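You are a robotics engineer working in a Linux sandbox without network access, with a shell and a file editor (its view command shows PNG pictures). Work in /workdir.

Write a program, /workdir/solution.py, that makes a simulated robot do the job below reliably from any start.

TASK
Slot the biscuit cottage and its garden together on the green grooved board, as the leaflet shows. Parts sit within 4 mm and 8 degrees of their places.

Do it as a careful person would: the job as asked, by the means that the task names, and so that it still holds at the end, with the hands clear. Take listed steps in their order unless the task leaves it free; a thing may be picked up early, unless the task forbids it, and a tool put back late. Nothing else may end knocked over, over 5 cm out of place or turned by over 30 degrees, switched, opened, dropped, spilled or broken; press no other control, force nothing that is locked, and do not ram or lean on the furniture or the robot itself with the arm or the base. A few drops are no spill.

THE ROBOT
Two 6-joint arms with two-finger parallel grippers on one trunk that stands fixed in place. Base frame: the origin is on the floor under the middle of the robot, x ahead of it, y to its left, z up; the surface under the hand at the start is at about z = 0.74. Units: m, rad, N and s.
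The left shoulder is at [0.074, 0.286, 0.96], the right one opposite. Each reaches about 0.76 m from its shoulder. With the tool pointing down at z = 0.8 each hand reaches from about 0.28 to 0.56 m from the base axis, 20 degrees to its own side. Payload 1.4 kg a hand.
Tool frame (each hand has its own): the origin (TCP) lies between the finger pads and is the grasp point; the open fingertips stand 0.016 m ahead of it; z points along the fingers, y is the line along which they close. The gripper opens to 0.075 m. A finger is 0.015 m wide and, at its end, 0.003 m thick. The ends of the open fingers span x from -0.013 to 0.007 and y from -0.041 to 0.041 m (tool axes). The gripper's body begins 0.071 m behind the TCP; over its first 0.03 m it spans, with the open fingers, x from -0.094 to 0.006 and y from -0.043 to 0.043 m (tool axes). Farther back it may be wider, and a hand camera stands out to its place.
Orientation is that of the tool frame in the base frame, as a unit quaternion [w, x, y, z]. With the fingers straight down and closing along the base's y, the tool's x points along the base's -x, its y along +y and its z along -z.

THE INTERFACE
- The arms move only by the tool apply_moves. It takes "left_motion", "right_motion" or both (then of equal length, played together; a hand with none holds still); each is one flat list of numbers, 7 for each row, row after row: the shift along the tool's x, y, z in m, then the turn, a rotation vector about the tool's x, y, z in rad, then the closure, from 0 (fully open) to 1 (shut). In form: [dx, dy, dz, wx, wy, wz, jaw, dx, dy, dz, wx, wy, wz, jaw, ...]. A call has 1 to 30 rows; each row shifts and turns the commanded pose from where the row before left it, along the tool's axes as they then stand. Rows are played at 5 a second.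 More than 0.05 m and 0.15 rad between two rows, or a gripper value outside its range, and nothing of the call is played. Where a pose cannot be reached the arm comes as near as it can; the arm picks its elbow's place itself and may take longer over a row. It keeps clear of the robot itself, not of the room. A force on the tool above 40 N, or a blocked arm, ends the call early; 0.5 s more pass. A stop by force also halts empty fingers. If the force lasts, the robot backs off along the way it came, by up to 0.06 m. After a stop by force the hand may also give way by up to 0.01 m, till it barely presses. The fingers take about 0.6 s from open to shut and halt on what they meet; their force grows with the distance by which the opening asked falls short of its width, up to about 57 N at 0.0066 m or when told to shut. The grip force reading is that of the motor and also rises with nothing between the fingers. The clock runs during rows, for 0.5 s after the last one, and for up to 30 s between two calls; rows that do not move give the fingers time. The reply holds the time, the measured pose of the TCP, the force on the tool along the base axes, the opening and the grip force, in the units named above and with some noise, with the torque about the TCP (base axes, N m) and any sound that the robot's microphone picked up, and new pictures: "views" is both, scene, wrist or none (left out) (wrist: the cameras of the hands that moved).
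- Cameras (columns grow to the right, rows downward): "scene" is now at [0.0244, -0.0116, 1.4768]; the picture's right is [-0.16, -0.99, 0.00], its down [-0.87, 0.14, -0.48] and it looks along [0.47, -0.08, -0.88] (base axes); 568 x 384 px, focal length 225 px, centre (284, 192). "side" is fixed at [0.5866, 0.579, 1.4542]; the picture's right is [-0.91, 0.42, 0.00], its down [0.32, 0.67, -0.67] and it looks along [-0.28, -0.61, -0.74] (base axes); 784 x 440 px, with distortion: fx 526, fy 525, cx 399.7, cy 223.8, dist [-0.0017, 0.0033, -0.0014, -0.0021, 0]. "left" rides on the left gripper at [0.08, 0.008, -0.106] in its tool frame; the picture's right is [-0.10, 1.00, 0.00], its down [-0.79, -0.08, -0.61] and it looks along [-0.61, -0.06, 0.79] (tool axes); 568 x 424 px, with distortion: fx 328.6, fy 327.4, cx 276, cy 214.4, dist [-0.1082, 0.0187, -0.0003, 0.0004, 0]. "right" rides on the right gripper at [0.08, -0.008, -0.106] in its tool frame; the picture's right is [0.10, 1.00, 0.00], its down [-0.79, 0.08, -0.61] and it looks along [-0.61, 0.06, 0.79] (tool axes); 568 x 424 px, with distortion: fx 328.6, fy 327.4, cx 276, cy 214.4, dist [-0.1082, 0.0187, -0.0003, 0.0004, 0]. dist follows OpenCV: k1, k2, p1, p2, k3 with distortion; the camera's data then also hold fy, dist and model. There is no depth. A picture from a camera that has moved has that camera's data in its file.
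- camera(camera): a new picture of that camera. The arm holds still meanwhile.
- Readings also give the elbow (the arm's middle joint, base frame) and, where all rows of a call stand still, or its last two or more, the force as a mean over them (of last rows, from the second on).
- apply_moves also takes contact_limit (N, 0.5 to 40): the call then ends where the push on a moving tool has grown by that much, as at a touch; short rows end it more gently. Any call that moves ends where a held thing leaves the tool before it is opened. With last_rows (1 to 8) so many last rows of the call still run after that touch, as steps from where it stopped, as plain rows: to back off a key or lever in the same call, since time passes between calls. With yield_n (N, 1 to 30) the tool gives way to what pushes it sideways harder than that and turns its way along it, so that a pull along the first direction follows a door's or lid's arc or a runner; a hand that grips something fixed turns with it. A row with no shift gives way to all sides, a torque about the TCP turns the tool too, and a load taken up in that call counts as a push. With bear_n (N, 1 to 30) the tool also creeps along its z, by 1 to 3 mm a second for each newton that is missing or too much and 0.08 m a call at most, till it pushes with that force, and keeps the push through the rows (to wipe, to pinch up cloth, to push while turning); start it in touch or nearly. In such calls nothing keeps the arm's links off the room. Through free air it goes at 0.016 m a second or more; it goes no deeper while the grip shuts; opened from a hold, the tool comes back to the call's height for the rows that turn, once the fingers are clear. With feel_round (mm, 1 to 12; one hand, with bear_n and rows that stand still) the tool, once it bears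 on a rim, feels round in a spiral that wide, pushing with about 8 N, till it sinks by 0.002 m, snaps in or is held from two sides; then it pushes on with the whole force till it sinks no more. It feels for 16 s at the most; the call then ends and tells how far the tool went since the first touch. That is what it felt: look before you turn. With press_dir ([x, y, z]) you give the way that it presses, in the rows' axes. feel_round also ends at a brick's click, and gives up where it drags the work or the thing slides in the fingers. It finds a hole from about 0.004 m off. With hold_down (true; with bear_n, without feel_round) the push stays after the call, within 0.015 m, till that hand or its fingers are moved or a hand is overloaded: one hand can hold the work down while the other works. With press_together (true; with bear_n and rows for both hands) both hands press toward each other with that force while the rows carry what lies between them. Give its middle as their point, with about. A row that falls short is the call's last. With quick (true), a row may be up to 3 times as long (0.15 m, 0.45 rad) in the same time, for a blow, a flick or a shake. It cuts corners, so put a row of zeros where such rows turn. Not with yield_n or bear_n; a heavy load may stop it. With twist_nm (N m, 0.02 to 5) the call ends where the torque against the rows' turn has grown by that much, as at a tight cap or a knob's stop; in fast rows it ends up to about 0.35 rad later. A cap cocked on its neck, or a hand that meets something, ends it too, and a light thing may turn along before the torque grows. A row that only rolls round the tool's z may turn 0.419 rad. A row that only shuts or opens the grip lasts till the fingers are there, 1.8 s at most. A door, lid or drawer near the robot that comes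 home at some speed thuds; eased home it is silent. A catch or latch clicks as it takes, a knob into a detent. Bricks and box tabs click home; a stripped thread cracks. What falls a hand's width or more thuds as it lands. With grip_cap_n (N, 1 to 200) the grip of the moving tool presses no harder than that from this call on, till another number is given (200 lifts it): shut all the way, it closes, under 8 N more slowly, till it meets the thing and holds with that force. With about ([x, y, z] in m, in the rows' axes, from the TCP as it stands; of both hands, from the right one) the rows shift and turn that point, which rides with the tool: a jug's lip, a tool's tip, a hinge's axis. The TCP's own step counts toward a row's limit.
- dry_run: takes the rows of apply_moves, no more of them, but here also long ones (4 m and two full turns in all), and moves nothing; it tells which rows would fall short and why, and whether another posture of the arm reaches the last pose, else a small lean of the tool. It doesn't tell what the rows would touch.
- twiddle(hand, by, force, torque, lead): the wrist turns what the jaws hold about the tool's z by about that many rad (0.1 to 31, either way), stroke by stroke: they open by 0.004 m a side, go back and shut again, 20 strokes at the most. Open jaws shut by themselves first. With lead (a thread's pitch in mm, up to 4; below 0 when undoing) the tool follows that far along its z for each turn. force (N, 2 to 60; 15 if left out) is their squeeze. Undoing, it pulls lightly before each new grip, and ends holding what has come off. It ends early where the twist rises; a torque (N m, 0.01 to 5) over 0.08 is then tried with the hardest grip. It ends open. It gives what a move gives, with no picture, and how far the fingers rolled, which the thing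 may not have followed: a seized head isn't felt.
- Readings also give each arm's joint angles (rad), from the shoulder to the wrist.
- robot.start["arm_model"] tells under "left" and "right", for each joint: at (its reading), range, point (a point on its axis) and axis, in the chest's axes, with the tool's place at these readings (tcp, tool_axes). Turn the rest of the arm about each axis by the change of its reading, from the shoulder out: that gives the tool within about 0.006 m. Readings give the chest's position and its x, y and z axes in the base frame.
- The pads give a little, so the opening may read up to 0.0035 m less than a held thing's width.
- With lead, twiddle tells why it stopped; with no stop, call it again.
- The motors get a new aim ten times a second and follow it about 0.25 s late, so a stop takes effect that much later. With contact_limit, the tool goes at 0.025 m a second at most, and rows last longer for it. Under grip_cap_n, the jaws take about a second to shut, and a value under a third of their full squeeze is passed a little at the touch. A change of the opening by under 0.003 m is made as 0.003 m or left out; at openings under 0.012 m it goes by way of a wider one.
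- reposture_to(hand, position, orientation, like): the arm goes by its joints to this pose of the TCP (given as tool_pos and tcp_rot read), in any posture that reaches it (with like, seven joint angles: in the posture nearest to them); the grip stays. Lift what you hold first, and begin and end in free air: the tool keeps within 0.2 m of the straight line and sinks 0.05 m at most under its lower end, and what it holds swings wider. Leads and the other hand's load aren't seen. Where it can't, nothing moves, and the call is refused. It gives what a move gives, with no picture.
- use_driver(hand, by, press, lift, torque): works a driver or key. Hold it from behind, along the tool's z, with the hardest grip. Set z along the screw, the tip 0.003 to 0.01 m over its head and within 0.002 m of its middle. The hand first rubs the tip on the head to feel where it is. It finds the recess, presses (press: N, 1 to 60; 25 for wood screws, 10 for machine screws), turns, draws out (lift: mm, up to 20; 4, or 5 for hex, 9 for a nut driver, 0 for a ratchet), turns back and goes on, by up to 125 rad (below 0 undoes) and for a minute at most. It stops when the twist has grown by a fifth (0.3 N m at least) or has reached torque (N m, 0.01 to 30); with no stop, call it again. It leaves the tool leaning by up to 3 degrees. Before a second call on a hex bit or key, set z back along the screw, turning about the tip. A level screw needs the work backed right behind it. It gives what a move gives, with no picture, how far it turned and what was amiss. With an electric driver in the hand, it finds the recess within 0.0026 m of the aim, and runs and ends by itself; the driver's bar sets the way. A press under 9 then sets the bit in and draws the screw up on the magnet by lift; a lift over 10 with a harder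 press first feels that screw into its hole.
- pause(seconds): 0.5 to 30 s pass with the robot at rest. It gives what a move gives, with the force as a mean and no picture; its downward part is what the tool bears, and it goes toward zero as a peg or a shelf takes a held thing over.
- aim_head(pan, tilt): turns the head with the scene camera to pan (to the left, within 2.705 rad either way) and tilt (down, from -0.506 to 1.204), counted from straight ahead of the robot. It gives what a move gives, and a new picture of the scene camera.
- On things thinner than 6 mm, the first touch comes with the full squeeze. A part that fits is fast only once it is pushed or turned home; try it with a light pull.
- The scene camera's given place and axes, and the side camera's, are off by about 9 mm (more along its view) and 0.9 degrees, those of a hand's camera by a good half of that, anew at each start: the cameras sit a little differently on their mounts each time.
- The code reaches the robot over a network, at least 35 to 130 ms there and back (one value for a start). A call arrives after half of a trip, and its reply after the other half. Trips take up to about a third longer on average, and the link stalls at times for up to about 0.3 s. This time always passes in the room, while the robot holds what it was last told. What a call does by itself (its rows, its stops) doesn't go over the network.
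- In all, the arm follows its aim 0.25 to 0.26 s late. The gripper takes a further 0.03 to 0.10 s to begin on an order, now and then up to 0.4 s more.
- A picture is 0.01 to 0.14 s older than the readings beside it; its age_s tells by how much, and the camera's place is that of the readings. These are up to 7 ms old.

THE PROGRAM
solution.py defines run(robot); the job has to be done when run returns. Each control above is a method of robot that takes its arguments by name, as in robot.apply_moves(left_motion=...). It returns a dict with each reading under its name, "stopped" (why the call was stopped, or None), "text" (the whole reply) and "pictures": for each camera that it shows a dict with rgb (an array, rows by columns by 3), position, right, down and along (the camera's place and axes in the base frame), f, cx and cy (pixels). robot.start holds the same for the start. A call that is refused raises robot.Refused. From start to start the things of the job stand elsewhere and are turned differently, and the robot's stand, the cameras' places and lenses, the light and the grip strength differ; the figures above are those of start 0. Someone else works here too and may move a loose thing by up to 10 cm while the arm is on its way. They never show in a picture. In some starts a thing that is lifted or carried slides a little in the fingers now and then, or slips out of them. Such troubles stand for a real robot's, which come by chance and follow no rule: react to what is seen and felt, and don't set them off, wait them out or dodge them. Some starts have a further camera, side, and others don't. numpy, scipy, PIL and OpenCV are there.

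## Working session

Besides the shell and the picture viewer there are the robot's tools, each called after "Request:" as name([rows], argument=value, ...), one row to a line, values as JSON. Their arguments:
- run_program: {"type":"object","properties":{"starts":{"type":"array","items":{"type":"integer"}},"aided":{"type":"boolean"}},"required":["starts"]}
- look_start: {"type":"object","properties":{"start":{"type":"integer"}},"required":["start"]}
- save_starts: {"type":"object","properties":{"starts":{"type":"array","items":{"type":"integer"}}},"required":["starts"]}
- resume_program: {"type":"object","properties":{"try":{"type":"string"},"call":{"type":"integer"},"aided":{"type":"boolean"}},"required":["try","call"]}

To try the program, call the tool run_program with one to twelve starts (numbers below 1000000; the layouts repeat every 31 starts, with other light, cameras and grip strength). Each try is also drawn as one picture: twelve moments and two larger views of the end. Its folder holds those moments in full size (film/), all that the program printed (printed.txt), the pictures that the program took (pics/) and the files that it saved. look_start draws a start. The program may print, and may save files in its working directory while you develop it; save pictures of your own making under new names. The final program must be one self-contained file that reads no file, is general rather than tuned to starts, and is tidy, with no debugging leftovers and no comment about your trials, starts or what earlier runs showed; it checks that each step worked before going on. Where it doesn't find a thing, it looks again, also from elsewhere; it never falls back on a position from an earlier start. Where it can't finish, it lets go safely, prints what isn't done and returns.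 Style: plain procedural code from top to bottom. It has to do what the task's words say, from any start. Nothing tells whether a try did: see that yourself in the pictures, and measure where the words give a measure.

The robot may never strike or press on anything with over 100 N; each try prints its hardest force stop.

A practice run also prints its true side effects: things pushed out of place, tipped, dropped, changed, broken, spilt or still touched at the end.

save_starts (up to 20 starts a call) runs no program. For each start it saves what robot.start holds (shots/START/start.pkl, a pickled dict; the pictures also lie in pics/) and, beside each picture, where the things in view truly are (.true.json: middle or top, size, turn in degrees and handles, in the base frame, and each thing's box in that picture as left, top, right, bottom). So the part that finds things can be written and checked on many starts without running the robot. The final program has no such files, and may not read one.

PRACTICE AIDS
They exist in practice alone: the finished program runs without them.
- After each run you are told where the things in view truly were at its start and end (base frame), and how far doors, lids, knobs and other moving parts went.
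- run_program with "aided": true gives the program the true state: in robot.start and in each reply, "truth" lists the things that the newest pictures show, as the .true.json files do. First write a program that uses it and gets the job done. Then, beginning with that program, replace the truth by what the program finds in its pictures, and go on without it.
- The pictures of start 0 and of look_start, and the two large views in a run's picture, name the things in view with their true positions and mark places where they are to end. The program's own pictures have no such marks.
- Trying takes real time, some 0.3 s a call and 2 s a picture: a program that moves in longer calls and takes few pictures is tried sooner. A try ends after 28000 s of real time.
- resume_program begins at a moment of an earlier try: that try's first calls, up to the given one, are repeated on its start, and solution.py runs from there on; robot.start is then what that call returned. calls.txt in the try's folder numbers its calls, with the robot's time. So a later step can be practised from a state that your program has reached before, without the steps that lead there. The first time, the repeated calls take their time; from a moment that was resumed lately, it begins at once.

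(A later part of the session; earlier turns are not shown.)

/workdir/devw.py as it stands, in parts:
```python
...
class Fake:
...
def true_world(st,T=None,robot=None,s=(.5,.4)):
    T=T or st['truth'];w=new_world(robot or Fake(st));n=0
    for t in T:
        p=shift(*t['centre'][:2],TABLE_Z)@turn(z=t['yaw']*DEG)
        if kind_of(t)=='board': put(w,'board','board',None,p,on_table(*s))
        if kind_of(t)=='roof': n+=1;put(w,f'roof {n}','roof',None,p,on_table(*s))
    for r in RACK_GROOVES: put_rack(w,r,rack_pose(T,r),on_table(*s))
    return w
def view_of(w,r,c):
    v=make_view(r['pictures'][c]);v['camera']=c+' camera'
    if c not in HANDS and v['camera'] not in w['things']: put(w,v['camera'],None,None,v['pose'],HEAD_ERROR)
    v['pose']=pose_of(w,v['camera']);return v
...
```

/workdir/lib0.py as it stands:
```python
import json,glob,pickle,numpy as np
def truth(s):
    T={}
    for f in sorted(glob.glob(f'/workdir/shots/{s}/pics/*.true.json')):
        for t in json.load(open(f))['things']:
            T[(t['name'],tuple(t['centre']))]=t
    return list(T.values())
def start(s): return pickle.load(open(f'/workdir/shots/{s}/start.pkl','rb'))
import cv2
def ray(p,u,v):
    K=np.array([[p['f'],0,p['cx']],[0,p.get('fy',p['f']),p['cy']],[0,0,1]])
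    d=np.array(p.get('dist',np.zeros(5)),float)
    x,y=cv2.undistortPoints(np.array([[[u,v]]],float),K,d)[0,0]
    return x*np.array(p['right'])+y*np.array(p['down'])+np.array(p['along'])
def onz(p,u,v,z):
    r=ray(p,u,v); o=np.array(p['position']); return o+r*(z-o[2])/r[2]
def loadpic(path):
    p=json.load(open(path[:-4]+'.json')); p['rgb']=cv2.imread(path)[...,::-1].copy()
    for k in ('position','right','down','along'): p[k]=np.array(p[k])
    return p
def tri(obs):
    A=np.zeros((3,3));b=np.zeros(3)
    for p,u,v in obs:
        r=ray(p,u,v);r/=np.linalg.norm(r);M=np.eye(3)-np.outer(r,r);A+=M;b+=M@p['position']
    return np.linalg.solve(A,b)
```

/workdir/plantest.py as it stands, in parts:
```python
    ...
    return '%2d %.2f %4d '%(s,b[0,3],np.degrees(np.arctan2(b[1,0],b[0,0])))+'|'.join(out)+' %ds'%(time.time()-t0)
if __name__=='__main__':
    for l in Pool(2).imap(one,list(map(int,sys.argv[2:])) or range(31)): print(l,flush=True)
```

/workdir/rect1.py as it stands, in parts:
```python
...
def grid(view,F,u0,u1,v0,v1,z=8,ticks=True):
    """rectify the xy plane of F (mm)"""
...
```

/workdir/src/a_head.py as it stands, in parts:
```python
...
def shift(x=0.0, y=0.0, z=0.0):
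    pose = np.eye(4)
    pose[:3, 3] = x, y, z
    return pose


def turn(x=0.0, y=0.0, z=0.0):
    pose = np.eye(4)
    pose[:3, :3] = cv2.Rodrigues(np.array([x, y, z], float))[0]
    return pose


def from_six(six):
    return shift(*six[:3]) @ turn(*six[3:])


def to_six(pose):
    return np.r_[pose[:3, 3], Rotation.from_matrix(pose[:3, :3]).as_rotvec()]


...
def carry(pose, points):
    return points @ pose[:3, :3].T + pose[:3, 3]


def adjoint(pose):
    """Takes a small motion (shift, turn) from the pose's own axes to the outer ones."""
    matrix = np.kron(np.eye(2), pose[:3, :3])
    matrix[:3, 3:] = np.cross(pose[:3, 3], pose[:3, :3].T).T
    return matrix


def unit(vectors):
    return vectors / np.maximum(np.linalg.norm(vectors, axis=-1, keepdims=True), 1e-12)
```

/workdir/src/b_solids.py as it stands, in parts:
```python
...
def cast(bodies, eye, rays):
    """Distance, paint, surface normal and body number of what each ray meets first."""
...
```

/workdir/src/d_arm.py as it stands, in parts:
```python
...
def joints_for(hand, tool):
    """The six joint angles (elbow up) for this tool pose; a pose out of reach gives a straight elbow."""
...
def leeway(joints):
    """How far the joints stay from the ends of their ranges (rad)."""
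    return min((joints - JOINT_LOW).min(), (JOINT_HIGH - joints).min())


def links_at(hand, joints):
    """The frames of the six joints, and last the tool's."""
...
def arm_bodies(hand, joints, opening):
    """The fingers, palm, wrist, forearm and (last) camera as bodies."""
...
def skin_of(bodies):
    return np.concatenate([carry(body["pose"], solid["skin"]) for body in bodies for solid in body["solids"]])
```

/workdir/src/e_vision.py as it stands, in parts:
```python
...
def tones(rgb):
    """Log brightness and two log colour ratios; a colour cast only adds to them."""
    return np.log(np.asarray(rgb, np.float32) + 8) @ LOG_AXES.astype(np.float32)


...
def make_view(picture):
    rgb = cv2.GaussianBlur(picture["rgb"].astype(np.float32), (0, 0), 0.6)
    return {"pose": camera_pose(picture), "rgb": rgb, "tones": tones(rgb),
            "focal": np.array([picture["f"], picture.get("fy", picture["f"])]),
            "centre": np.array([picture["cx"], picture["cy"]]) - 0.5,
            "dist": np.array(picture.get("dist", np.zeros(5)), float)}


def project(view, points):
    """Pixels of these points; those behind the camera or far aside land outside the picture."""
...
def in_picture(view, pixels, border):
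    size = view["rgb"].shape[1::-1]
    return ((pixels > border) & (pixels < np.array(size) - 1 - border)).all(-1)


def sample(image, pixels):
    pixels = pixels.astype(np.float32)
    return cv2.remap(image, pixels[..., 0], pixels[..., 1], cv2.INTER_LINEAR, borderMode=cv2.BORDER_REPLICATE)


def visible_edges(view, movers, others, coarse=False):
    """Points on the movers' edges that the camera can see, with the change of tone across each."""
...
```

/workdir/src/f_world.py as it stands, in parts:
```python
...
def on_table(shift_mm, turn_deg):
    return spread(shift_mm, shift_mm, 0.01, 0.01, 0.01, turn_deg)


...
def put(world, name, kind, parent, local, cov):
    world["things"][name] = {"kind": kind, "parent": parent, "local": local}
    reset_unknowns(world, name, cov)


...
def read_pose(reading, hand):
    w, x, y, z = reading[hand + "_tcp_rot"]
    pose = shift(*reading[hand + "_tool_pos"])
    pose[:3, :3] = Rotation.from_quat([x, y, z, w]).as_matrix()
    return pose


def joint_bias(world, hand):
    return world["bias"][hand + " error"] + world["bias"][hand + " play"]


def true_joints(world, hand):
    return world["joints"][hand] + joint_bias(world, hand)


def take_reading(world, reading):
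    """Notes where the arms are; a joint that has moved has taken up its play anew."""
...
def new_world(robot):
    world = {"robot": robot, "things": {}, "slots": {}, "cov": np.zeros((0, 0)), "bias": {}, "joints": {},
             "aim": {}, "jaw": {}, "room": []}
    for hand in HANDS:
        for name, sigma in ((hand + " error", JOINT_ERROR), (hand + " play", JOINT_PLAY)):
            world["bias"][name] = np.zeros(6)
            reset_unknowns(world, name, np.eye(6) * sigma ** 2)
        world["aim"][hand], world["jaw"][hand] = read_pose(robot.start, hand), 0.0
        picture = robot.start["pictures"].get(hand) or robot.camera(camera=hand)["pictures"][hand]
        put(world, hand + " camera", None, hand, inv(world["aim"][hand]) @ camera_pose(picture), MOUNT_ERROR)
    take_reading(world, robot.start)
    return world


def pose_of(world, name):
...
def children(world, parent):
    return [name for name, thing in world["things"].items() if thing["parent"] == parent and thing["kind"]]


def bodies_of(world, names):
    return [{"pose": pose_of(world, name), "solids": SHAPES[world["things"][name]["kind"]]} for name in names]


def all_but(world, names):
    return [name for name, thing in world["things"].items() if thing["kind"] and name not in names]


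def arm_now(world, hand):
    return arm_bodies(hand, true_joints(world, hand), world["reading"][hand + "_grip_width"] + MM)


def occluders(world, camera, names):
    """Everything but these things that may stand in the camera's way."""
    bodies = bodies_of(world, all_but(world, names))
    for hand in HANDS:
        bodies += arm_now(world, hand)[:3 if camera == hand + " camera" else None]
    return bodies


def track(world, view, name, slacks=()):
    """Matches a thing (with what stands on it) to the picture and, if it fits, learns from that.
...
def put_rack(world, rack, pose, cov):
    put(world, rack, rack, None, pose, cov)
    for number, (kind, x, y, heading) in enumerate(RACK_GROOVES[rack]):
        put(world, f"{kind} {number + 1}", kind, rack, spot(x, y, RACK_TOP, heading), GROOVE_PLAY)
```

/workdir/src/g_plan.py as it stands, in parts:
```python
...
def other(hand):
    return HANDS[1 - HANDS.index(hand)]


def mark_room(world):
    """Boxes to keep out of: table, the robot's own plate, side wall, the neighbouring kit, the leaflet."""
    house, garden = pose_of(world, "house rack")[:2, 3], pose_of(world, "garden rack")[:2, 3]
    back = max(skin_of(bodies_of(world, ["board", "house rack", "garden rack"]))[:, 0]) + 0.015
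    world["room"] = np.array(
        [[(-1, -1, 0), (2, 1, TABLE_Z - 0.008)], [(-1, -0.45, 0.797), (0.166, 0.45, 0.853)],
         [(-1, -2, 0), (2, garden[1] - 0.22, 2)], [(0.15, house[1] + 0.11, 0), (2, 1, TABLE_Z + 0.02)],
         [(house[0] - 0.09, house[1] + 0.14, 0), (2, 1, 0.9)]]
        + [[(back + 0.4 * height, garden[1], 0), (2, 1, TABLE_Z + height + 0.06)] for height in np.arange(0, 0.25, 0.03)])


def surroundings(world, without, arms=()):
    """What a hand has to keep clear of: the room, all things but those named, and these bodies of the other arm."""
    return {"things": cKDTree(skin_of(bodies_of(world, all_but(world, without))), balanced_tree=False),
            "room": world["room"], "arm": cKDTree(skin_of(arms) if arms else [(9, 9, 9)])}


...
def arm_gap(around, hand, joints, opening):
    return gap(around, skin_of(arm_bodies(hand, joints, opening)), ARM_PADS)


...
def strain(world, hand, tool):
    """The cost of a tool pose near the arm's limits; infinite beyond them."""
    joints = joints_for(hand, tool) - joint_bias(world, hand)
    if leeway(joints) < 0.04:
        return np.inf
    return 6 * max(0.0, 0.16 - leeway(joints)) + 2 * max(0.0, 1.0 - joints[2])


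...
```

```bash
cd /workdir && cat > src/h_move.py <<'E'
# ---------------------------------------------------------------- moving

PARK = {"left": joints_for("left", shift(0.25, 0.35, 0.99) @ turn(y=-0.2) @ DOWN),
        "right": joints_for("right", shift(0.25, -0.32, 0.99) @ turn(y=-0.2) @ DOWN)}
LEVERS = np.array([0.5, 0.5, 0.45, 0.3, 0.22, 0.13])
MOST_LEAD = 16 * MM


def as_read(world, hand, joints):
    """The pose that the tool reads when the joints truly stand at these angles."""
    return links_at(hand, joints - joint_bias(world, hand))[-1]


def lead_of(world, hand):
    """How far the commanded pose lies from where the tool has come to rest, in the tool's axes."""
    return to_six(inv(read_pose(world["reading"], hand)) @ world["aim"][hand])


def between(start, end, step):
    six = to_six(inv(start) @ end)
    count = int(np.ceil(max(np.linalg.norm(six[:3]) / step, np.linalg.norm(six[3:]) / min(0.13, 5 * step), 1)))
    return [start @ from_six(six * (i + 1) / count) for i in range(count)]


def play(world, hand, aims, step=0.03, **options):
    """Leads the commanded pose through these aims and lets the arm come to rest; False where it was cut short."""
    poses = [world["aim"][hand]]
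    for aim in aims:
        poses += between(poses[-1], aim, step)
    rows = [[*to_six(inv(a) @ b), world["jaw"][hand]] for a, b in zip(poses, poses[1:] + poses[-1:])]
    for first in range(0, len(rows), 30):
        reply = world["robot"].apply_moves(**{hand + "_motion": np.ravel(rows[first:first + 30]).tolist()}, **options)
        take_reading(world, reply)
        if reply["stopped"] or "out of reach" in reply["text"]:
            world["aim"][hand] = read_pose(reply, hand)
            return False
    world["aim"][hand] = poses[-1]
    return True


def set_opening(world, hand, opening):
    world["jaw"][hand] = float(np.clip(1 - opening / FULL_OPENING, 0, 1))


def glide(world, hand, goal, step=6 * MM):
    """Goes straight to this tool pose, keeping the lead that the soft joints need."""
    lead = lead_of(world, hand)
    lead *= min(1, MOST_LEAD / (np.linalg.norm(lead[:3]) + 1e-9), 4 * DEG / (np.linalg.norm(lead[3:]) + 1e-9))
    joints = np.clip(joints_for(hand, goal), JOINT_LOW + joint_bias(world, hand), JOINT_HIGH + joint_bias(world, hand))
    return play(world, hand, [as_read(world, hand, joints) @ from_six(lead)], step)


def reach(world, hand, goal, tolerance, tries=4):
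    """Glides to this tool pose until the readings agree; the tolerance is one or three lengths in the tool's axes."""
    for _ in range(tries):
        miss = to_six(inv(goal) @ pose_of(world, hand))
        if (np.abs(miss[:3]) < tolerance).all() and np.abs(miss[3:]).max() < 1.5 * DEG:
            break
        if not glide(world, hand, goal):
            return False
    return True


def lifted(hand, joints, height):
    """The joints with the tool raised by this much, and drawn in as far as the reach demands."""
    tool = links_at(hand, joints)[-1]
    inward = unit((SHOULDER[hand] - tool[:3, 3]) * (1, 1, 0))
    for back in np.arange(0, 0.17, 0.02) if height else ():
        joints = joints_for(hand, shift(*(UP * height + inward * back)) @ tool)
        joints = np.clip(joints, JOINT_LOW + 0.12, JOINT_HIGH - 0.12)
        if joints[2] > 0.65:
            break
    return joints


def joint_line(start, end, step):
    count = int(np.ceil(np.linalg.norm((end - start) * LEVERS) / step + 1e-6))
    return [start + (end - start) * (i + 1) / count for i in range(count)]


def room_along(world, around, hand, start, end, opening, floor):
    """The least room round the arm and what it holds on this line of joints; it stops looking below floor."""
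    held = [carry(world["things"][name]["local"], SKINS[world["things"][name]["kind"]]) for name in children(world, hand)]
    room, line = FAR, joint_line(start, end, 0.02)
    for joints in line[len(line) // 2::4] + line:
        room = min(room, arm_gap(around, hand, joints, opening),
                   *(gap(around, carry(links_at(hand, joints)[-1], skin)) for skin in held))
        if room <= floor:
            break
    return room


def find_path(world, hand, goal, opening, arms):
    """Up, across and down again, no higher than it takes: the corners in joints, and the room they leave."""
    around = surroundings(world, children(world, hand), arms)
    ends = []
    for joints in (true_joints(world, hand), goal):
        floor = min(room_along(world, around, hand, joints, joints, opening, -1), 8 * MM) - 3 * MM
        vias = {height: lifted(hand, joints, height) for height in (0, 0.025, 0.05, 0.085, 0.12, 0.17)}
        ends.append([(height, via) for height, via in vias.items()
                     if room_along(world, around, hand, joints, via, opening, floor) > floor])
    paths = [(a + b, [first, last]) for a, first in ends[0] for b, last in ends[1]]
    paths += [(1 + a + b, [first, PARK[hand], last]) for a, first in ends[0][-2:] for b, last in ends[1][-2:]]
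    best, most = None, 0.0
    for _, vias in sorted(paths, key=lambda path: path[0]):
        room = min(room_along(world, around, hand, a, b, opening, most + 2 * MM) for a, b in zip(vias, vias[1:]))
        if room > most + 2 * MM:
            best, most = vias + [goal], room
        if most > 28 * MM:
            break
    return best, most


def travel(world, hand, goal, opening=None):
    """Takes the arm through free air to these joint angles; an empty other hand makes way if need be."""
    width = max(opening or 0, world["reading"][hand + "_grip_width"])
    path, room = find_path(world, hand, goal, width, arm_now(world, other(hand)))
    if room < 20 * MM and not children(world, other(hand)) and not parked(world, other(hand)) and goal is not PARK[hand]:
        park(world, other(hand))
        path, room = find_path(world, hand, goal, width, arm_now(world, other(hand)))
    if room < 5 * MM:
        return False
    if opening is not None:
        set_opening(world, hand, opening)
    if np.linalg.norm(lead_of(world, hand)[:3]) > MOST_LEAD:
        world["aim"][hand] = read_pose(world["reading"], hand)
    line = [true_joints(world, hand)]
    for corner, step in zip(path, (0.016, *[0.03] * (len(path) - 2), 0.016)):
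        if np.abs(corner - line[-1]).max() > 1e-3:
            line += joint_line(line[-1], corner, step) + [corner]
    return play(world, hand, [as_read(world, hand, joints) for joints in line[1:]], 0.045)


def parked(world, hand):
    return np.abs(true_joints(world, hand) - PARK[hand]).max() < 0.15


def park(world, hand):
    return parked(world, hand) or travel(world, hand, PARK[hand])


E
cat > src/i_look.py <<'E'
# ---------------------------------------------------------------- looking for things

NUDGED = (on_table(3, 2), on_table(10, 7))
CELL = 3 * MM


def look(world, camera):
    """A new view from this camera."""
    view = make_view(world["robot"].camera(camera=camera)["pictures"][camera])
    view["camera"] = camera + " camera"
    if view["camera"] not in world["things"]:
        put(world, view["camera"], None, None, view["pose"], HEAD_ERROR)
    view["pose"] = pose_of(world, view["camera"])
    return view


def painted(view, bodies, points):
    """The colour, as its difference from the mat's, that the bodies show toward each of these points."""
    eye = view["pose"][:3, 3]
    paint = cast(bodies, eye, unit(points.reshape(-1, 3) - eye))[1].reshape(points.shape[:2])
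    return tones(RGB)[paint, 1:] - tones(RGB[PAINT["mat"]])[1:], paint


def level_grid(middle, half, z):
    line = np.arange(-round(half / CELL), round(half / CELL) + 1) * CELL
    return np.stack(np.meshgrid(middle[0] + line, middle[1] + line, [z], indexing="ij"), -1)[:, :, 0]


def unexplained(world, view, names, grid):
    """The picture's colours on this grid, blank wherever things other than those named account for them."""
    expected, paint = painted(view, occluders(world, view["camera"], names), grid)
    pixels = project(view, grid.reshape(-1, 3)).reshape(*grid.shape[:2], 2)
    seen = sample(view["tones"], pixels)[..., 1:]
    shown = in_picture(view, pixels, 1) & (paint != PAINT["finger"])
    whites = view["tones"][(view["tones"][..., 0] > np.median(view["tones"][..., 0]))
                           & (np.abs(view["tones"][..., 1:]).max(-1) < 0.2)]
    seen = seen - (np.median(whites[:, 1:], axis=0) if len(whites) else 0)
    for number in np.unique(paint):
        colour = (tones(RGB[number]) - tones(RGB[PAINT["mat"]]))[1:]
        share = np.clip(seen @ colour / (colour @ colour + 1e-6), 0, 1.3)
        alike = np.linalg.norm(seen - share[..., None] * colour, axis=-1) < 0.06 + 0.18 * np.linalg.norm(colour)
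        shown &= ~(alike & (cv2.dilate((paint == number).astype(np.uint8), np.ones((5, 5))) > 0))
    return (seen * shown[..., None]).astype(np.float32)


def sightings(world, view, name, rest, middle, half):
    """The likeliest poses of a thing that lies as rest does, near middle; best first, each with its score."""
    names = [name, *children(world, name)]
    bodies = [dict(body, pose=inv(pose_of(world, name)) @ body["pose"]) for body in bodies_of(world, names)]
    skin = carry(rest, skin_of(bodies[name in RACK_GROOVES:]))
    radius, level = np.linalg.norm(skin[:, :2], axis=1).max() + 0.01, TABLE_Z + skin[:, 2].mean()
    patch = level_grid(middle, radius, level)
    seen = unexplained(world, view, names, level_grid(middle, half + radius, level))
    kind = world["things"][name]["kind"]
    found = []
    for heading in np.arange(0, {"gumdrop": 1, "roof": 180}.get(kind, 360), 6 if radius > 0.09 else 10) * DEG:
        pose = shift(*middle[:2], TABLE_Z) @ turn(z=heading) @ rest
        colours, _ = painted(view, [dict(body, pose=pose @ body["pose"]) for body in bodies], patch)
        colours = cv2.GaussianBlur(colours, (0, 0), 0.8)
        mask = cv2.dilate((np.abs(colours).max(-1) > 0.1).astype(np.float32), np.ones((7, 7)))
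        score = 2 * cv2.matchTemplate(seen, colours, cv2.TM_CCORR) / (
            cv2.matchTemplate((seen ** 2).sum(-1), mask, cv2.TM_CCORR) + (colours ** 2).sum() + 1e-6)
        for cell in np.argwhere((score == cv2.dilate(score, np.ones((9, 9)))) & (score > 0.3)):
            found.append((score[tuple(cell)], shift(*(cell - (np.array(score.shape) - 1) / 2) * CELL) @ pose))
    return sorted(found, key=lambda sighting: -sighting[0])


def distinct(found, count):
    """The first few of these sightings that differ in place or heading."""
    kept = []
    for score, pose in sorted(found, key=lambda sighting: -sighting[0]):
        if all(np.linalg.norm(pose[:3, 3] - k[:3, 3]) > 0.02 or pose[:3, 0] @ k[:3, 0] < 0.8 for _, k in kept):
            kept.append((score, pose))
    return kept[:count]


def viewpoints(world, hand, point, distances, elevations, count=500):
    """Random reachable joint angles at which the hand's camera has this point in the clear part of its picture."""
    found, random, mount = [], world["random"], world["things"][hand + " camera"]["local"]
    for _ in range(count):
        sight = turn(z=random.uniform(-np.pi, np.pi)) @ turn(y=np.pi / 2 + random.uniform(*elevations) * DEG)
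        camera = (shift(*point) @ sight @ shift(z=-random.uniform(*distances)) @ turn(z=random.uniform(-np.pi, np.pi))
                  @ turn(x=-random.uniform(8, 18) * DEG))
        if strain(world, hand, camera @ inv(mount)) < 0.3:
            found.append((joints_for(hand, camera @ inv(mount)), camera))
    return found


def watch(world, hand, view_of_hand, names, distances=(0.17, 0.26), elevations=(20, 65)):
    """Moves this hand to where its camera sees the most of these things."""
    movers = bodies_of(world, names)
    around = surroundings(world, [], arm_now(world, other(hand)))
    others = bodies_of(world, all_but(world, names)) + arm_now(world, other(hand))
    choices = []
    for joints, camera in viewpoints(world, hand, skin_of(movers).mean(0), distances, elevations):
        if len(choices) < 24 and arm_gap(around, hand, joints, FULL_OPENING) > 22 * MM:
            edges = visible_edges(dict(view_of_hand, pose=camera), movers,
                                  others + arm_bodies(hand, joints, FULL_OPENING)[:3])
            sight = unit(movers[0]["pose"][:3, 3] - camera[:3, 3])
            facing = abs(sight @ movers[0]["pose"][:3, 1]) if world["things"][names[0]]["kind"] in HALF_OUTLINES else 1
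            choices.append((edges["weight"].sum() * (0.2 + facing) if edges else 0, joints))
    choices.sort(key=lambda choice: -choice[0])
    return any(score > 0 and travel(world, hand, joints, FULL_OPENING) for score, joints in choices[:4])


def fits(share):
    return share is not None and share >= GOOD_SHARE


def calibrate(world, hand):
    """Learns the arm's errors from views of the board in widely differing postures."""
    used, good = [], 0
    while good < 6 and len(used) < 12:
        around = surroundings(world, [], arm_now(world, other(hand)))
        point = pose_of(world, "board")[:3, 3]
        choices = [joints for joints, _ in viewpoints(world, hand, point, (0.22, 0.3), (45, 90) if good else (70, 90), 300)
                   if arm_gap(around, hand, joints, FULL_OPENING) >= (0.025 if good > 1 else FAR)]
        if not choices:
            return False
        used.append(max(choices, key=lambda joints: min([np.linalg.norm(joints - u) for u in used] or [leeway(joints)])))
        if travel(world, hand, used[-1], FULL_OPENING):
            good += fits(track(world, look(world, hand), "board", NUDGED[1:] if good > 1 else ()))
    return good >= 4


E
cat > devrun.py <<'E'
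"""dev wrapper: logs world snapshots at each picture, and prints what the helpers do"""
import sys,time,copy,pickle
import core
from core import *
LOG=[];T0=time.time()
def say(*a): print('%4d'%(time.time()-T0),*a,flush=True)
def snap(w): return copy.deepcopy({k:v for k,v in w.items() if k not in('robot','reading','lens')})|{'reading':{k:v for k,v in w['reading'].items() if k not in('pictures','arm_model')}}
def f(x,k=1e3,n=1): return np.round(np.asarray(x,float)*k,n)
def six(x): return '%s %s'%(f(x[:3]),f(x[3:],1/DEG))
class Spy:
    def __init__(s,r): s.r=r;s.start=r.start;s.Refused=r.Refused;s.n=0;s.truth=None
    def __getattr__(s,k):
        def call(**a):
            r=getattr(s.r,k)(**a);s.n+=1;s.last=r
            if r.get('truth'): s.truth=r['truth']
            ex=[l for l in r['text'].split('\n') if 'sound' in l or 'reach' in l]
            if r.get('stopped') or ex: say('  !! call',s.n,k,r.get('stopped'),ex)
            return r
        return call
def wrap(name,after):
    g=getattr(core,name)
    def h(*a,**k):
        r=g(*a,**k);after(r,*a,**k);return r
    setattr(core,name,h)
def _look(v,w,c):
    pic=dict(w['robot'].last['pictures'][c]);pic['rgb']=cv2.imencode('.png',pic['rgb'])[1]
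    LOG.append({'world':snap(w),'camera':c,'pic':pic,'call':w['robot'].n,'truth':w['robot'].truth});v['no']=len(LOG)-1
wrap('look',_look)
_track=core.track
def track_(w,v,name,*a,**k):
    b=inv(pose_of(w,v['camera']))@pose_of(w,name);l=w['things'][name]['local'].copy();r=_track(w,v,name,*a,**k)
    say('   pic',v.get('no'),v['camera'][:5],name,None if r is None else round(r,2),'rel',f(np.linalg.norm(to_six(inv(b)@inv(pose_of(w,v['camera']))@pose_of(w,name))[:3])),'own',six(to_six(inv(l)@w['things'][name]['local'])))
    if 'no' in v: LOG[v['no']]['after']=snap(w)
    return r
core.track=track_
wrap('travel',lambda r,w,h,*a,**k:say('  travel',h,r,f(pose_of(w,h)[:3,3],1,3),'lead',six(core.lead_of(w,h)),'call',w['robot'].n))
def main(robot,body):
    out=sys.stdout;sys.stdout=open('dev.txt','w',buffering=1)
    try: body(Spy(robot))
    except Exception:
        import traceback;traceback.print_exc(file=sys.stdout);traceback.print_exc(file=out)
    finally: pickle.dump(LOG,open('log.pkl','wb'));sys.stdout=out
E
cat > t.py <<'E'
from devw import *
import time,sys
from multiprocessing import Pool
def one(s):
    st=start(s);W=true_world(st,truth(s));w=new_world(Fake(st));v=view_of(w,st,'scene');o='%2d'%s;t0=time.time()
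    for name,kind in (('board',)*2,('house rack',)*2,('garden rack',)*2,('roof 1','roof'),('roof 2','roof'),('gumdrop 1','gumdrop'),('gumdrop 2','gumdrop')):
        if name in RACK_GROOVES: put_rack(w,name,shift(z=-1),on_table(8,5))
        else: put(w,name,kind,None,shift(z=-1),on_table(8,5))
        F=distinct([x for y in (-.3,0,.3) for x in sightings(w,v,name,np.eye(4),(.42,y),.24 if 1 else .16)],3)
        if not F: o+=' | none';continue
        w['things'][name]['local']=F[0][1];sh=track(w,v,name);P=pose_of(w,name)
        T=[pose_of(W,n) for n,t in W['things'].items() if t['kind']==kind]
        e=min([(np.linalg.norm(t[:2,3]-P[:2,3])*1e3,to_six(inv(t)@P)[5]/DEG) for t in T]) if T else (P[0,3]*1e3,P[1,3]*1e3)
        o+=' | %.2f/%.2f %s %3d %4d'%(F[0][0],F[1][0] if len(F)>1 else 0,'--- ' if sh is None else '%.2f'%sh,*e)
    return o+' %ds'%(time.time()-t0)
if __name__=='__main__':
    for l in Pool(2).imap(one,range(31)): print(l,flush=True)
E
OMP_NUM_THREADS=1 timeout 570 python t.py
```

```text
 0 | 0.67/0.63 0.49  14   -3 | 0.55/0.52 0.34 115  -12 | 0.55/0.44 0.62  13    0 | 0.93/0.85 0.73  10  179 | 0.84/0.72 ---    9 -171 | 0.89/0.88 ---  255 -207 | 0.88/0.58 ---  218 -348 9s
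 1 | 0.87/0.80 0.48  26    1 | 0.57/0.54 0.36  13  180 | 0.33/0.33 0.03 527 -105 | 0.79/0.75 ---   21  171 | 0.78/0.75 ---   21  171 | 0.93/0.92 ---  323 -183 | 0.92/0.59 ---  264 -324 9s
 2 | 0.83/0.78 0.52   8    0 | 0.45/0.45 0.15 493   95 | 0.36/0.31 0.66   8    0 | 0.87/0.69 0.81   8  179 | 0.58/0.58 0.66   8  174 | 0.96/0.93 ---  504 -399 | 0.94/0.64 1.00 269 -128 9s
 3 | 0.95/0.86 0.44   7    0 | 0.91/0.85 0.62   8    0 | 0.73/0.46 0.63   7    0 | 0.93/0.93 0.66   8  179 | 0.93/0.78 0.87   8  178 | 0.90/0.89 ---  237 -312 | 0.89/0.75 ---  458 -402 10s
 4 | 0.45/0.45 0.17 137 -100 | 0.43/0.43 0.03 523  118 | 0.51/0.43 0.44  38    2 | 0.89/0.81 0.84  29 -179 | 0.81/0.73 0.85  33 -178 | 0.89/0.89 ---  326 -126 | 0.89/0.41 ---  309 -278 10s
 5 | 0.93/0.86 0.51   3    0 | 0.85/0.83 0.64   5    0 | 0.41/0.36 0.49   1   -1 | 0.94/0.92 0.80   4 -179 | 0.92/0.80 0.67   4 -179 | 0.93/0.38 ---  546 -132 | 0.39/0.37 ---  366  492 10s
 6 | 0.70/0.66 0.49   8    1 | 0.52/0.51 0.19 544   98 | 0.52/0.38 0.61   8    0 | 0.93/0.89 0.82   9  179 | 0.89/0.78 0.73  11  178 | 0.95/0.93 ---  606 -201 | 0.93/0.54 ---  315 -369 9s
 7 | 0.95/0.88 0.50   4    1 | 0.93/0.89 0.69   3    0 | 0.58/0.41 0.65   2    0 | 0.94/0.94 0.82   2  179 | 0.94/0.77 0.78   3  179 | 0.96/0.96 1.00 309   69 | 0.95/0.75 ---  366 -267 9s
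 8 | 0.70/0.68 0.55  12    0 | 0.56/0.53 0.08 588   92 | 0.62/0.44 0.71  14    0 | 0.91/0.76 0.76  10 -178 | 0.62/0.59 0.07 202  175 | 0.95/0.92 ---  354 -438 | 0.92/0.56 ---  332 -285 9s
 9 | 0.94/0.84 0.48  14    0 | 0.90/0.86 0.76  14    0 | 0.38/0.35 0.06 760 -115 | 0.89/0.88 0.81  15 -178 | 0.88/0.71 0.77  15  179 | 0.93/0.92 ---  323 -341 | 0.93/0.72 ---  351 -219 9s
10 | 0.88/0.82 0.54   7    0 | 0.40/0.39 0.21 527 -170 | 0.35/0.33 0.08 722 -103 | 0.84/0.75 0.83  15  179 | 0.63/0.50 0.84  10  179 | 0.97/0.58 1.00 307   62 | 0.58/0.57 ---  554  303 8s
11 | 0.68/0.67 0.47  14    0 | 0.31/0.00 0.07 308  -47 | none | 0.64/0.63 0.82   8 -178 | 0.51/0.44 0.17 218  168 | 0.94/0.64 ---  323 -324 | 0.64/0.50 ---  516  168 8s
12 | 0.51/0.50 0.16  80    1 | 0.42/0.41 0.22 534   -1 | 0.40/0.33 0.66   7    0 | 0.93/0.91 0.74  13 -179 | 0.92/0.73 0.77  12 -179 | 0.91/0.61 1.00 275 -304 | 0.62/0.61 ---  441  183 9s
13 | 0.76/0.72 0.50   7    0 | 0.43/0.41 0.09 218 -166 | 0.34/0.33 0.11 738   74 | 0.84/0.83 ---    7 -176 | 0.83/0.73 ---    6 -179 | 0.95/0.67 1.00 294  -46 | 0.67/0.56 ---  516  192 9s
14 | 0.52/0.49 0.47  24    2 | 0.41/0.40 0.16 494   -1 | 0.33/0.31 0.02 922  -64 | 0.92/0.86 0.74  14  178 | 0.86/0.76 0.78  14 -179 | 0.90/0.90 1.00 278 -214 | 0.90/0.39 ---  294 -363 9s
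15 | 0.72/0.69 0.53   3    0 | 0.54/0.49 0.20 107  -16 | 0.62/0.41 0.68   3    0 | 0.92/0.87 0.81   0  179 | 0.87/0.71 ---    3  180 | 0.90/0.88 ---  261 -408 | 0.88/0.58 ---  245 -312 9s
16 | 0.85/0.80 0.51  11    0 | 0.43/0.42 0.13 104  -29 | 0.53/0.42 0.63  12    0 | 0.88/0.75 0.79   9 -179 | 0.65/0.65 ---   14  178 | 0.96/0.95 1.00 323  -68 | 0.95/0.59 ---  329 -375 9s
17 | 0.80/0.75 0.43  14    1 | 0.57/0.52 0.06 517   92 | 0.37/0.34 0.07 691   92 | 0.76/0.66 ---   22 -176 | 0.66/0.66 0.11  20  129 | 0.89/0.63 ---  381 -201 | 0.63/0.59 ---  612  275 10s
18 | 0.92/0.85 0.45   5    1 | 0.90/0.87 0.71   6    0 | 0.41/0.40 0.13 790   -1 | 0.92/0.92 0.79   4  179 | 0.92/0.78 0.93   3  179 | 0.89/0.87 ---  395 -240 | 0.87/0.73 ---  345 -329 9s
19 | 0.94/0.85 0.53  16    0 | 0.90/0.85 0.59  16    0 | 0.80/0.51 0.69  17    0 | 0.95/0.94 0.86  16  179 | 0.94/0.77 0.77  16  179 | 0.94/0.93 1.00 239 -230 | 0.93/0.75 1.00 243 -317 9s
20 | 0.80/0.76 0.55  19    0 | 0.52/0.51 0.17 528  110 | 0.45/0.35 0.47  18    1 | 0.72/0.60 0.78  15 -179 | 0.60/0.59 0.26 193 -100 | 0.94/0.61 ---  312 -225 | 0.61/0.60 ---  534  282 10s
21 | 0.91/0.86 0.51   6    1 | 0.60/0.59 0.25  32 -175 | 0.72/0.52 0.75   9    0 | 0.89/0.77 0.80   5 -179 | 0.67/0.67 0.25  22  107 | 0.89/0.62 1.00 203    1 | 0.62/0.58 ---  224  438 10s
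22 | 0.94/0.86 0.52  17    0 | 0.93/0.85 0.68  15    0 | 0.70/0.49 0.57  16    0 | 0.95/0.93 0.88  15  179 | 0.93/0.77 0.84  15  179 | 0.90/0.76 ---  224 -348 | 0.76/0.60 ---  513  492 9s
23 | 0.58/0.58 ---  119 -100 | 0.47/0.46 0.22 106    3 | 0.32/0.31 0.03 566 -105 | 0.86/0.84 ---   15 -179 | 0.85/0.84 ---   15 -179 | 0.94/0.94 1.00 272 -237 | 0.94/0.59 1.00 297  -59 9s
24 | 0.77/0.73 0.57  12    0 | 0.46/0.43 0.09 126  -16 | 0.49/0.39 0.67  11    0 | 0.92/0.78 0.87  13 -179 | 0.79/0.70 0.74  16  174 | 0.93/0.57 1.00 282 -238 | 0.57/0.51 ---  534  213 9s
25 | 0.72/0.69 0.31  23    2 | 0.43/0.39 0.03 541  122 | 0.53/0.37 0.52  27   -1 | 0.90/0.78 0.72  18 -179 | 0.77/0.74 0.71  22 -179 | 0.88/0.64 ---  338 -404 | 0.64/0.52 ---  519  174 9s
26 | 0.96/0.87 0.61   4    0 | 0.94/0.89 0.73   1    0 | 0.37/0.35 0.06 743 -150 | 0.93/0.93 0.85   1  179 | 0.93/0.76 0.89   1  179 | 0.95/0.71 1.00 254 -240 | 0.71/0.68 ---  567  480 9s
27 | 0.46/0.44 0.39  26   -3 | 0.37/0.37 0.05 497  119 | 0.32/0.30 0.52  28    0 | 0.90/0.88 0.78  21  179 | 0.89/0.80 0.76  19  179 | 0.88/0.61 ---  312 -408 | 0.61/0.51 ---  492  111 9s
28 | 0.76/0.72 0.54  21    0 | 0.47/0.47 0.14 113   13 | 0.57/0.37 0.65  24    0 | 0.89/0.78 0.70  23 -178 | 0.75/0.66 ---   21  172 | 0.90/0.89 ---  624 -513 | 0.89/0.54 ---  270 -378 9s
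29 | 0.75/0.72 0.58  21    0 | 0.44/0.42 0.22 542 -154 | none | 0.62/0.60 0.30  22   97 | 0.52/0.51 0.18 220  177 | 0.90/0.62 ---  372 -270 | 0.62/0.60 ---  519  261 9s
30 | 0.73/0.70 0.57   5    0 | 0.51/0.51 0.08 395  109 | 0.49/0.38 0.71   6    0 | 0.88/0.85 0.70   6  178 | 0.84/0.78 0.66  11  179 | 0.92/0.82 ---  395 -335 | 0.88/0.49 ---  375 -455 9s
```

```bash
cd /workdir && python - <<'E'
src=open('src/g_plan.py').read()
a=src.index('def mark_room(world):');b=src.index('def surroundings(')
src=src[:a]+'''def mark_room(world):
    """Boxes to keep out of: the table, the robot's own plate, and what may stand right of, left of and behind the kit."""
    points = skin_of(bodies_of(world, ["board", *RACK_GROOVES]))
    world["corners"] = np.r_[world["corners"], [points.min(0), points.max(0)]]
    right, left = world["corners"][:, 1].min() - 0.1, world["corners"][:, 1].max()
    back = world["corners"][:, 0].max() + 0.015
    world["room"] = np.array(
        [[(-1, -1, 0), (2, 1, TABLE_Z - 0.008)], [(-1, -0.45, 0.797), (0.166, 0.45, 0.853)],
         [(-1, -2, 0), (2, right, 2)], [(0.15, left + 0.04, 0), (2, 1, TABLE_Z + 0.02)],
         [(pose_of(world, "house rack")[0, 3] - 0.09, left + 0.065, 0), (2, 1, 0.9)]]
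        + [[(back + 0.4 * height, right + 0.2, 0), (2, 1, TABLE_Z + height + 0.06)] for height in np.arange(0, 0.25, 0.03)])


'''+src[b:]
open('src/g_plan.py','w').write(src)
src=open('src/f_world.py').read()
src=src.replace('''"aim": {}, "jaw": {}, "room": []}''','''"aim": {}, "jaw": {}, "random": np.random.default_rng(0), "corners": np.array([(0.5, -0.33, 0)])}''')
open('src/f_world.py','w').write(src)
E
cat >> src/i_look.py <<'E'
def nearest_first(point):
    return HANDS if point[1] > -0.02 else HANDS[::-1]


def inspect(world, name):
    """Takes a close look at a thing; True if it is there."""
    names = children(world, name) + [name] * (name not in RACK_GROOVES)
    return any(watch(world, hand, names, (0.2, 0.28), (35, 80)) and fits(track(world, look(world, hand), name, NUDGED))
               for hand in nearest_first(pose_of(world, name)[:3, 3]))


def lay_down(world, name, pose):
    """Notes a thing as lying free on the table at about this pose."""
    kind = world["things"][name]["kind"]
    flat = np.eye(4) if kind in ("board", *RACK_GROOVES) else pose @ shift(*-carry(inv(pose), pose[:3, 3]))
    turned = adjoint(inv(flat) @ shift(*flat[:3, 3]))
    put(world, name, kind, None, pose, turned @ on_table(5, 4) @ turned.T)


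def head_sightings(world, view, name):
    return distinct([sighting for y in (-0.32, 0, 0.32)
                     for sighting in sightings(world, view, name, np.eye(4), (0.42, y), 0.24)], 3)


def survey(world):
    """Finds the kit from the head, and with the board learns how the arms and their cameras truly stand."""
    put(world, "board", "board", None, NOWHERE, on_table(5, 4))
    for rack in RACK_GROOVES:
        put_rack(world, rack, NOWHERE, on_table(5, 4))
    for kind in ("roof", "gumdrop"):
        for number in (1, 2):
            put(world, f"{kind} {number}", kind, None, NOWHERE, on_table(5, 4))
    mark_room(world)
    for hand in HANDS:
        park(world, hand)
    world["robot"].aim_head(pan=0.0, tilt=1.05)
    view = look(world, "scene")
    for name in children(world, None):
        found = head_sightings(world, view, name)
        if found:
            lay_down(world, name, found[0][1])
            track(world, view, name)
    mark_room(world)
    for hand in HANDS:
        if not (calibrate(world, hand) and park(world, hand)):
            return False
    for name in children(world, None)[1:]:
        inspect(world, name)
    mark_room(world)
    return True


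E
python - <<'E'
src=open('/workdir/src/i_look.py').read()
src=src.replace('CELL = 3 * MM\n','CELL = 3 * MM\nNOWHERE = shift(0.4, 0, 0)\n')
src=src.replace('def watch(world, hand, view_of_hand, names,','def watch(world, hand, names,').replace('dict(view_of_hand, pose=camera)','dict(world["lens"][hand], pose=camera)')
src=src.replace('''    flat = np.eye(4) if kind in ("board", *RACK_GROOVES) else pose @ shift(*-carry(inv(pose), pose[:3, 3]))
    turned = adjoint(inv(flat) @ shift(*flat[:3, 3]))
''','''    turned = adjoint(inv(pose) @ shift(*pose[:3, 3]))
''')
open('/workdir/src/i_look.py','w').write(src)
src=open('/workdir/src/f_world.py').read()
src=src.replace('''"aim": {}, "jaw": {}, "random"''','''"aim": {}, "jaw": {}, "lens": {}, "random"''')
src=src.replace('''        put(world, hand + " camera", None, hand,''','''        world["lens"][hand] = make_view(picture)
        put(world, hand + " camera", None, hand,''')
open('/workdir/src/f_world.py','w').write(src)
E
cat > solution.py <<'E'
import sys; sys.path.insert(0,'/workdir')
import devrun,core
from devrun import say,f,six
def body(robot):
    w=core.new_world(robot)
    say('survey',core.survey(w))
    for n in core.children(w,None): say(n,six(core.to_six(core.pose_of(w,n))))
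    say({k:f(v,1/core.DEG) for k,v in w['bias'].items()})
def run(robot): devrun.main(robot,body)
E
```

```text
(no output)
```

Request:
run_program(starts=[2])

```text
start 2: the program ran to its end; ended at 215 s after 52 calls; force stops 0; side effects: none; picture: runs/010_start2/film.png
truly, at the start (base frame, m): grooved board middle [0.424, -0.014, 0.747], turned -94.0 degrees; wall biscuit middle [0.487, 0.223, 0.778], turned -89.0 degrees; wall biscuit middle [0.445, 0.223, 0.778], turned -89.0 degrees; gable biscuit middle [0.571, 0.225, 0.807], turned -89.0 degrees; gable biscuit middle [0.529, 0.224, 0.807], turned -89.0 degrees; cleft tree biscuit middle [0.515, -0.322, 0.784], turned -89.0 degrees; pointed tree biscuit middle [0.558, -0.229, 0.793], turned -89.0 degrees; frog biscuit middle [0.513, -0.23, 0.775], turned -89.0 degrees; toadstool biscuit middle [0.47, -0.323, 0.772], turned -89.0 degrees; fence biscuit middle [0.425, -0.324, 0.767], turned -89.0 degrees; fence biscuit middle [0.423, -0.232, 0.767], turned -89.0 degrees; fence biscuit middle [0.38, -0.325, 0.767], turned -89.0 degrees; fence biscuit middle [0.378, -0.233, 0.767], turned -89.0 degrees; gate biscuit middle [0.468, -0.231, 0.771], turned -89.0 degrees; roof biscuit middle [0.366, 0.224, 0.744], turned -100.0 degrees; roof biscuit middle [0.252, 0.252, 0.744], turned -93.0 degrees
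truly, at the end (base frame, m): grooved board middle [0.424, -0.014, 0.747], turned -94.0 degrees; wall biscuit middle [0.487, 0.223, 0.778], turned -89.0 degrees; wall biscuit middle [0.445, 0.223, 0.778], turned -89.0 degrees; gable biscuit middle [0.571, 0.225, 0.807], turned -89.0 degrees; gable biscuit middle [0.529, 0.224, 0.807], turned -89.0 degrees; cleft tree biscuit middle [0.515, -0.322, 0.784], turned -89.0 degrees; pointed tree biscuit middle [0.558, -0.229, 0.793], turned -89.0 degrees; frog biscuit middle [0.513, -0.23, 0.775], turned -89.0 degrees; toadstool biscuit middle [0.47, -0.323, 0.772], turned -89.0 degrees; fence biscuit middle [0.425, -0.324, 0.767], turned -89.0 degrees; fence biscuit middle [0.423, -0.232, 0.767], turned -89.0 degrees; fence biscuit middle [0.38, -0.325, 0.767], turned -89.0 degrees; fence biscuit middle [0.378, -0.233, 0.767], turned -89.0 degrees; gate biscuit middle [0.468, -0.231, 0.771], turned -89.0 degrees; roof biscuit middle [0.366, 0.224, 0.744], turned -100.0 degrees; roof biscuit middle [0.252, 0.252, 0.744], turned -93.0 degrees
```

```bash
cd /workdir && cat runs/010_start2/dev.txt | cut -c1-200
```

```text
   3   travel left True [0.25 0.35 0.99] lead [-0.2 -0.2  0.1] [ 0.3 -0.6  0.2] call 1
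   5   travel right True [ 0.25  -0.32   0.991] lead [ 0.6 -0.1  0.6] [-0.1 -0.2 -0.2] call 2
  10    pic 0 scene board 0.53 rel 6.4 own [ 0.3  0.3 -0. ] [0.  0.  2.2]
  12    pic 0 scene house rack 0.7 rel 4.5 own [-0.4  2.1  0. ] [-0.   0.   1.4]
  14    pic 0 scene garden rack 0.74 rel 3.5 own [ 2.4 -0.4  0. ] [0.  0.  1.3]
  15    pic 0 scene roof 1 0.83 rel 5.2 own [-1.9  2.6  0. ] [-0.  -0.  -2.5]
  15    pic 0 scene roof 2 0.8 rel 3.2 own [-2.2  1.1  0. ] [-0.  -0.  -0.2]
  15    pic 0 scene gumdrop 1 None rel 0.0 own [0. 0. 0.] [0. 0. 0.]
  15    pic 0 scene gumdrop 2 1.0 rel 1.7 own [-1.3 -0.4 -0. ] [-0. -0.  0.]
  27   travel left True [ 0.38  -0.013  0.83 ] lead [-1.2  2.   1.9] [-0.3  0.3  0.4] call 6
  28    pic 1 left  board 0.77 rel 14.3 own [-0.3 -0.1  0. ] [-0.  -0.  -0.1]
  38   travel left True [0.443 0.013 0.876] lead [ 1.  -0.7 -1.1] [-0.1  0.4 -0.3] call 9
  39    pic 2 left  board 0.82 rel 13.5 own [0.5 0.2 0. ] [-0.   0.   0.2]
  47   travel left True [0.356 0.043 0.839] lead [ 1.2 -1.3 -1. ] [0.4 0.  0.3] call 11
  48    pic 3 left  board 0.75 rel 7.2 own [-0.4 -1.6 -0. ] [-0.  -0.   0.4]
  63   travel left True [ 0.334 -0.011  0.862] lead [ 0.5 -1.2  2.5] [-0.4  0.3  0.4] call 14
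  64    pic 4 left  board 0.81 rel 1.9 own [-1.1 -1.2 -0. ] [ 0.  -0.  -0.1]
  70   travel left True [0.416 0.073 0.856] lead [0.3 0.8 0.3] [ 0.3  0.1 -0.2] call 16
  71    pic 5 left  board 0.82 rel 3.1 own [-0.5 -0.5 -0. ] [-0.  -0.  -0.1]
  80   travel left True [0.362 0.071 0.871] lead [ 1.   1.4 -1.5] [-0.2  0.3  0.3] call 19
  81    pic 6 left  board 0.86 rel 1.1 own [-0.  0.  0.] [-0. -0. -0.]
  88   travel left True [0.249 0.35  0.989] lead [-0.3 -0.5 -0.8] [ 0.4 -0.  -0.4] call 22
  94   travel right True [ 0.41  -0.021  0.859] lead [1.5 0.2 0.8] [0.2 0.2 0. ] call 23
  96    pic 7 right board 0.86 rel 28.6 own [-0.4  0.4  0. ] [-0.  -0.   0.1]
 107   travel right True [ 0.372 -0.066  0.839] lead [ 0.9 -2.  -1.5] [0.4 0.1 0. ] call 26
 108    pic 8 right board 0.81 rel 10.4 own [-0.5  0.6  0. ] [-0.  -0.   0.1]
 121   travel right True [0.388 0.031 0.859] lead [-2.2 -0.3  0.3] [-0.1  0.3 -0.2] call 29
 122    pic 9 right board 0.85 rel 8.9 own [-3.8  2.8 -0. ] [-0.   0.   0.5]
 137   travel right True [ 0.358 -0.024  0.833] lead [ 0.2 -0.7  0.9] [-0.   0.   0.2] call 32
 138    pic 10 right board 0.79 rel 3.9 own [-0.6  0.7 -0. ] [-0.   0.   0.1]
 150   travel right True [ 0.443 -0.084  0.832] lead [-0.7 -0.9  1.9] [-0.3  0.   0. ] call 35
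 151    pic 11 right board 0.78 rel 3.4 own [-0.8  1.1 -0. ] [ 0.  -0.   0.2]
 158   travel right True [0.357 0.003 0.866] lead [-1.   0.2 -4.3] [ 0.4 -0.5  0.2] call 37
 159    pic 12 right board 0.79 rel 1.9 own [-0.1  0.1  0. ] [ 0. -0.  0.]
 164   travel right True [ 0.254 -0.321  0.99 ] lead [ 3.2  1.  -0.5] [-0.3  0.2  0.1] call 39
 169   travel left True [0.431 0.243 0.876] lead [ 1.2 -1.3  1.5] [-0.1  0.4  0.2] call 40
 170    pic 13 left  house rack 0.74 rel 5.1 own [-0.8 -1.4 -0. ] [ 0.   0.  -0.1]
 174   travel right True [ 0.407 -0.26   0.87 ] lead [1.  0.4 0.3] [ 0.5 -0.2  0.3] call 42
 176    pic 14 right garden rack 0.8 rel 2.6 own [-0.5  0.4 -0. ] [ 0.  -0.   0.3]
 181   travel left True [0.294 0.258 0.839] lead [ 0.3  0.3 -0.7] [-0.2  0.5 -0.3] call 44
 183    pic 15 left  roof 1 0.94 rel 2.7 own [1.3 0.5 0. ] [-0.  -0.   0.1]
 188   travel left True [0.371 0.189 0.835] lead [0.5 0.2 0.2] [-0.5  0.1  0.5] call 46
 189    pic 16 left  roof 2 0.89 rel 2.5 own [0.4 0.7 0. ] [-0.   0.  -0.1]
 197   travel right True [ 0.482 -0.338  0.864] lead [-0.7 -0.5 -1.6] [-0.2  0.7 -0.4] call 49
 198    pic 17 right gumdrop 1 0.81 rel 15.9 own [8.8 8.7 0. ] [0.  0.  9.5]
 202   travel right True [ 0.262 -0.122  0.871] lead [-1.7  1.5 -0.6] [-0.1 -0.2  0.1] call 51
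 203    pic 18 right gumdrop 2 0.9 rel 0.8 own [-0.8 -0.3  0. ] [-0.  -0.  -7.6]
 203 survey True
 203 board [435.1  -3.5 740. ] [ -0.    0.  -92.3]
 203 house rack [513.7 235.8 740. ] [  0.   -0.  -87.7]
 203 garden rack [ 486.3 -265.   740. ] [  0.   -0.  -87.3]
 203 roof 1 [255.7 257.6 740. ] [-0.  -0.  88.7]
 203 roof 2 [370.4 232.  740. ] [-0.  0. 81.]
 203 gumdrop 1 [ 512.6 -389.4  740. ] [0.  0.  9.4]
 203 gumdrop 2 [ 273.  -126.1  740. ] [-0.  -0.  -7.6]
 203 {'left error': array([ 1.1, -0. ,  0.5, -1.6,  2. , -0.8]), 'left play': array([-0. ,  0.1, -0.1, -0.2, -0. , -0. ]), 'right error': array([ 1.3, -0.1,  0.1, -4.6,  0.5, -0.9]), 'right play': arr
```

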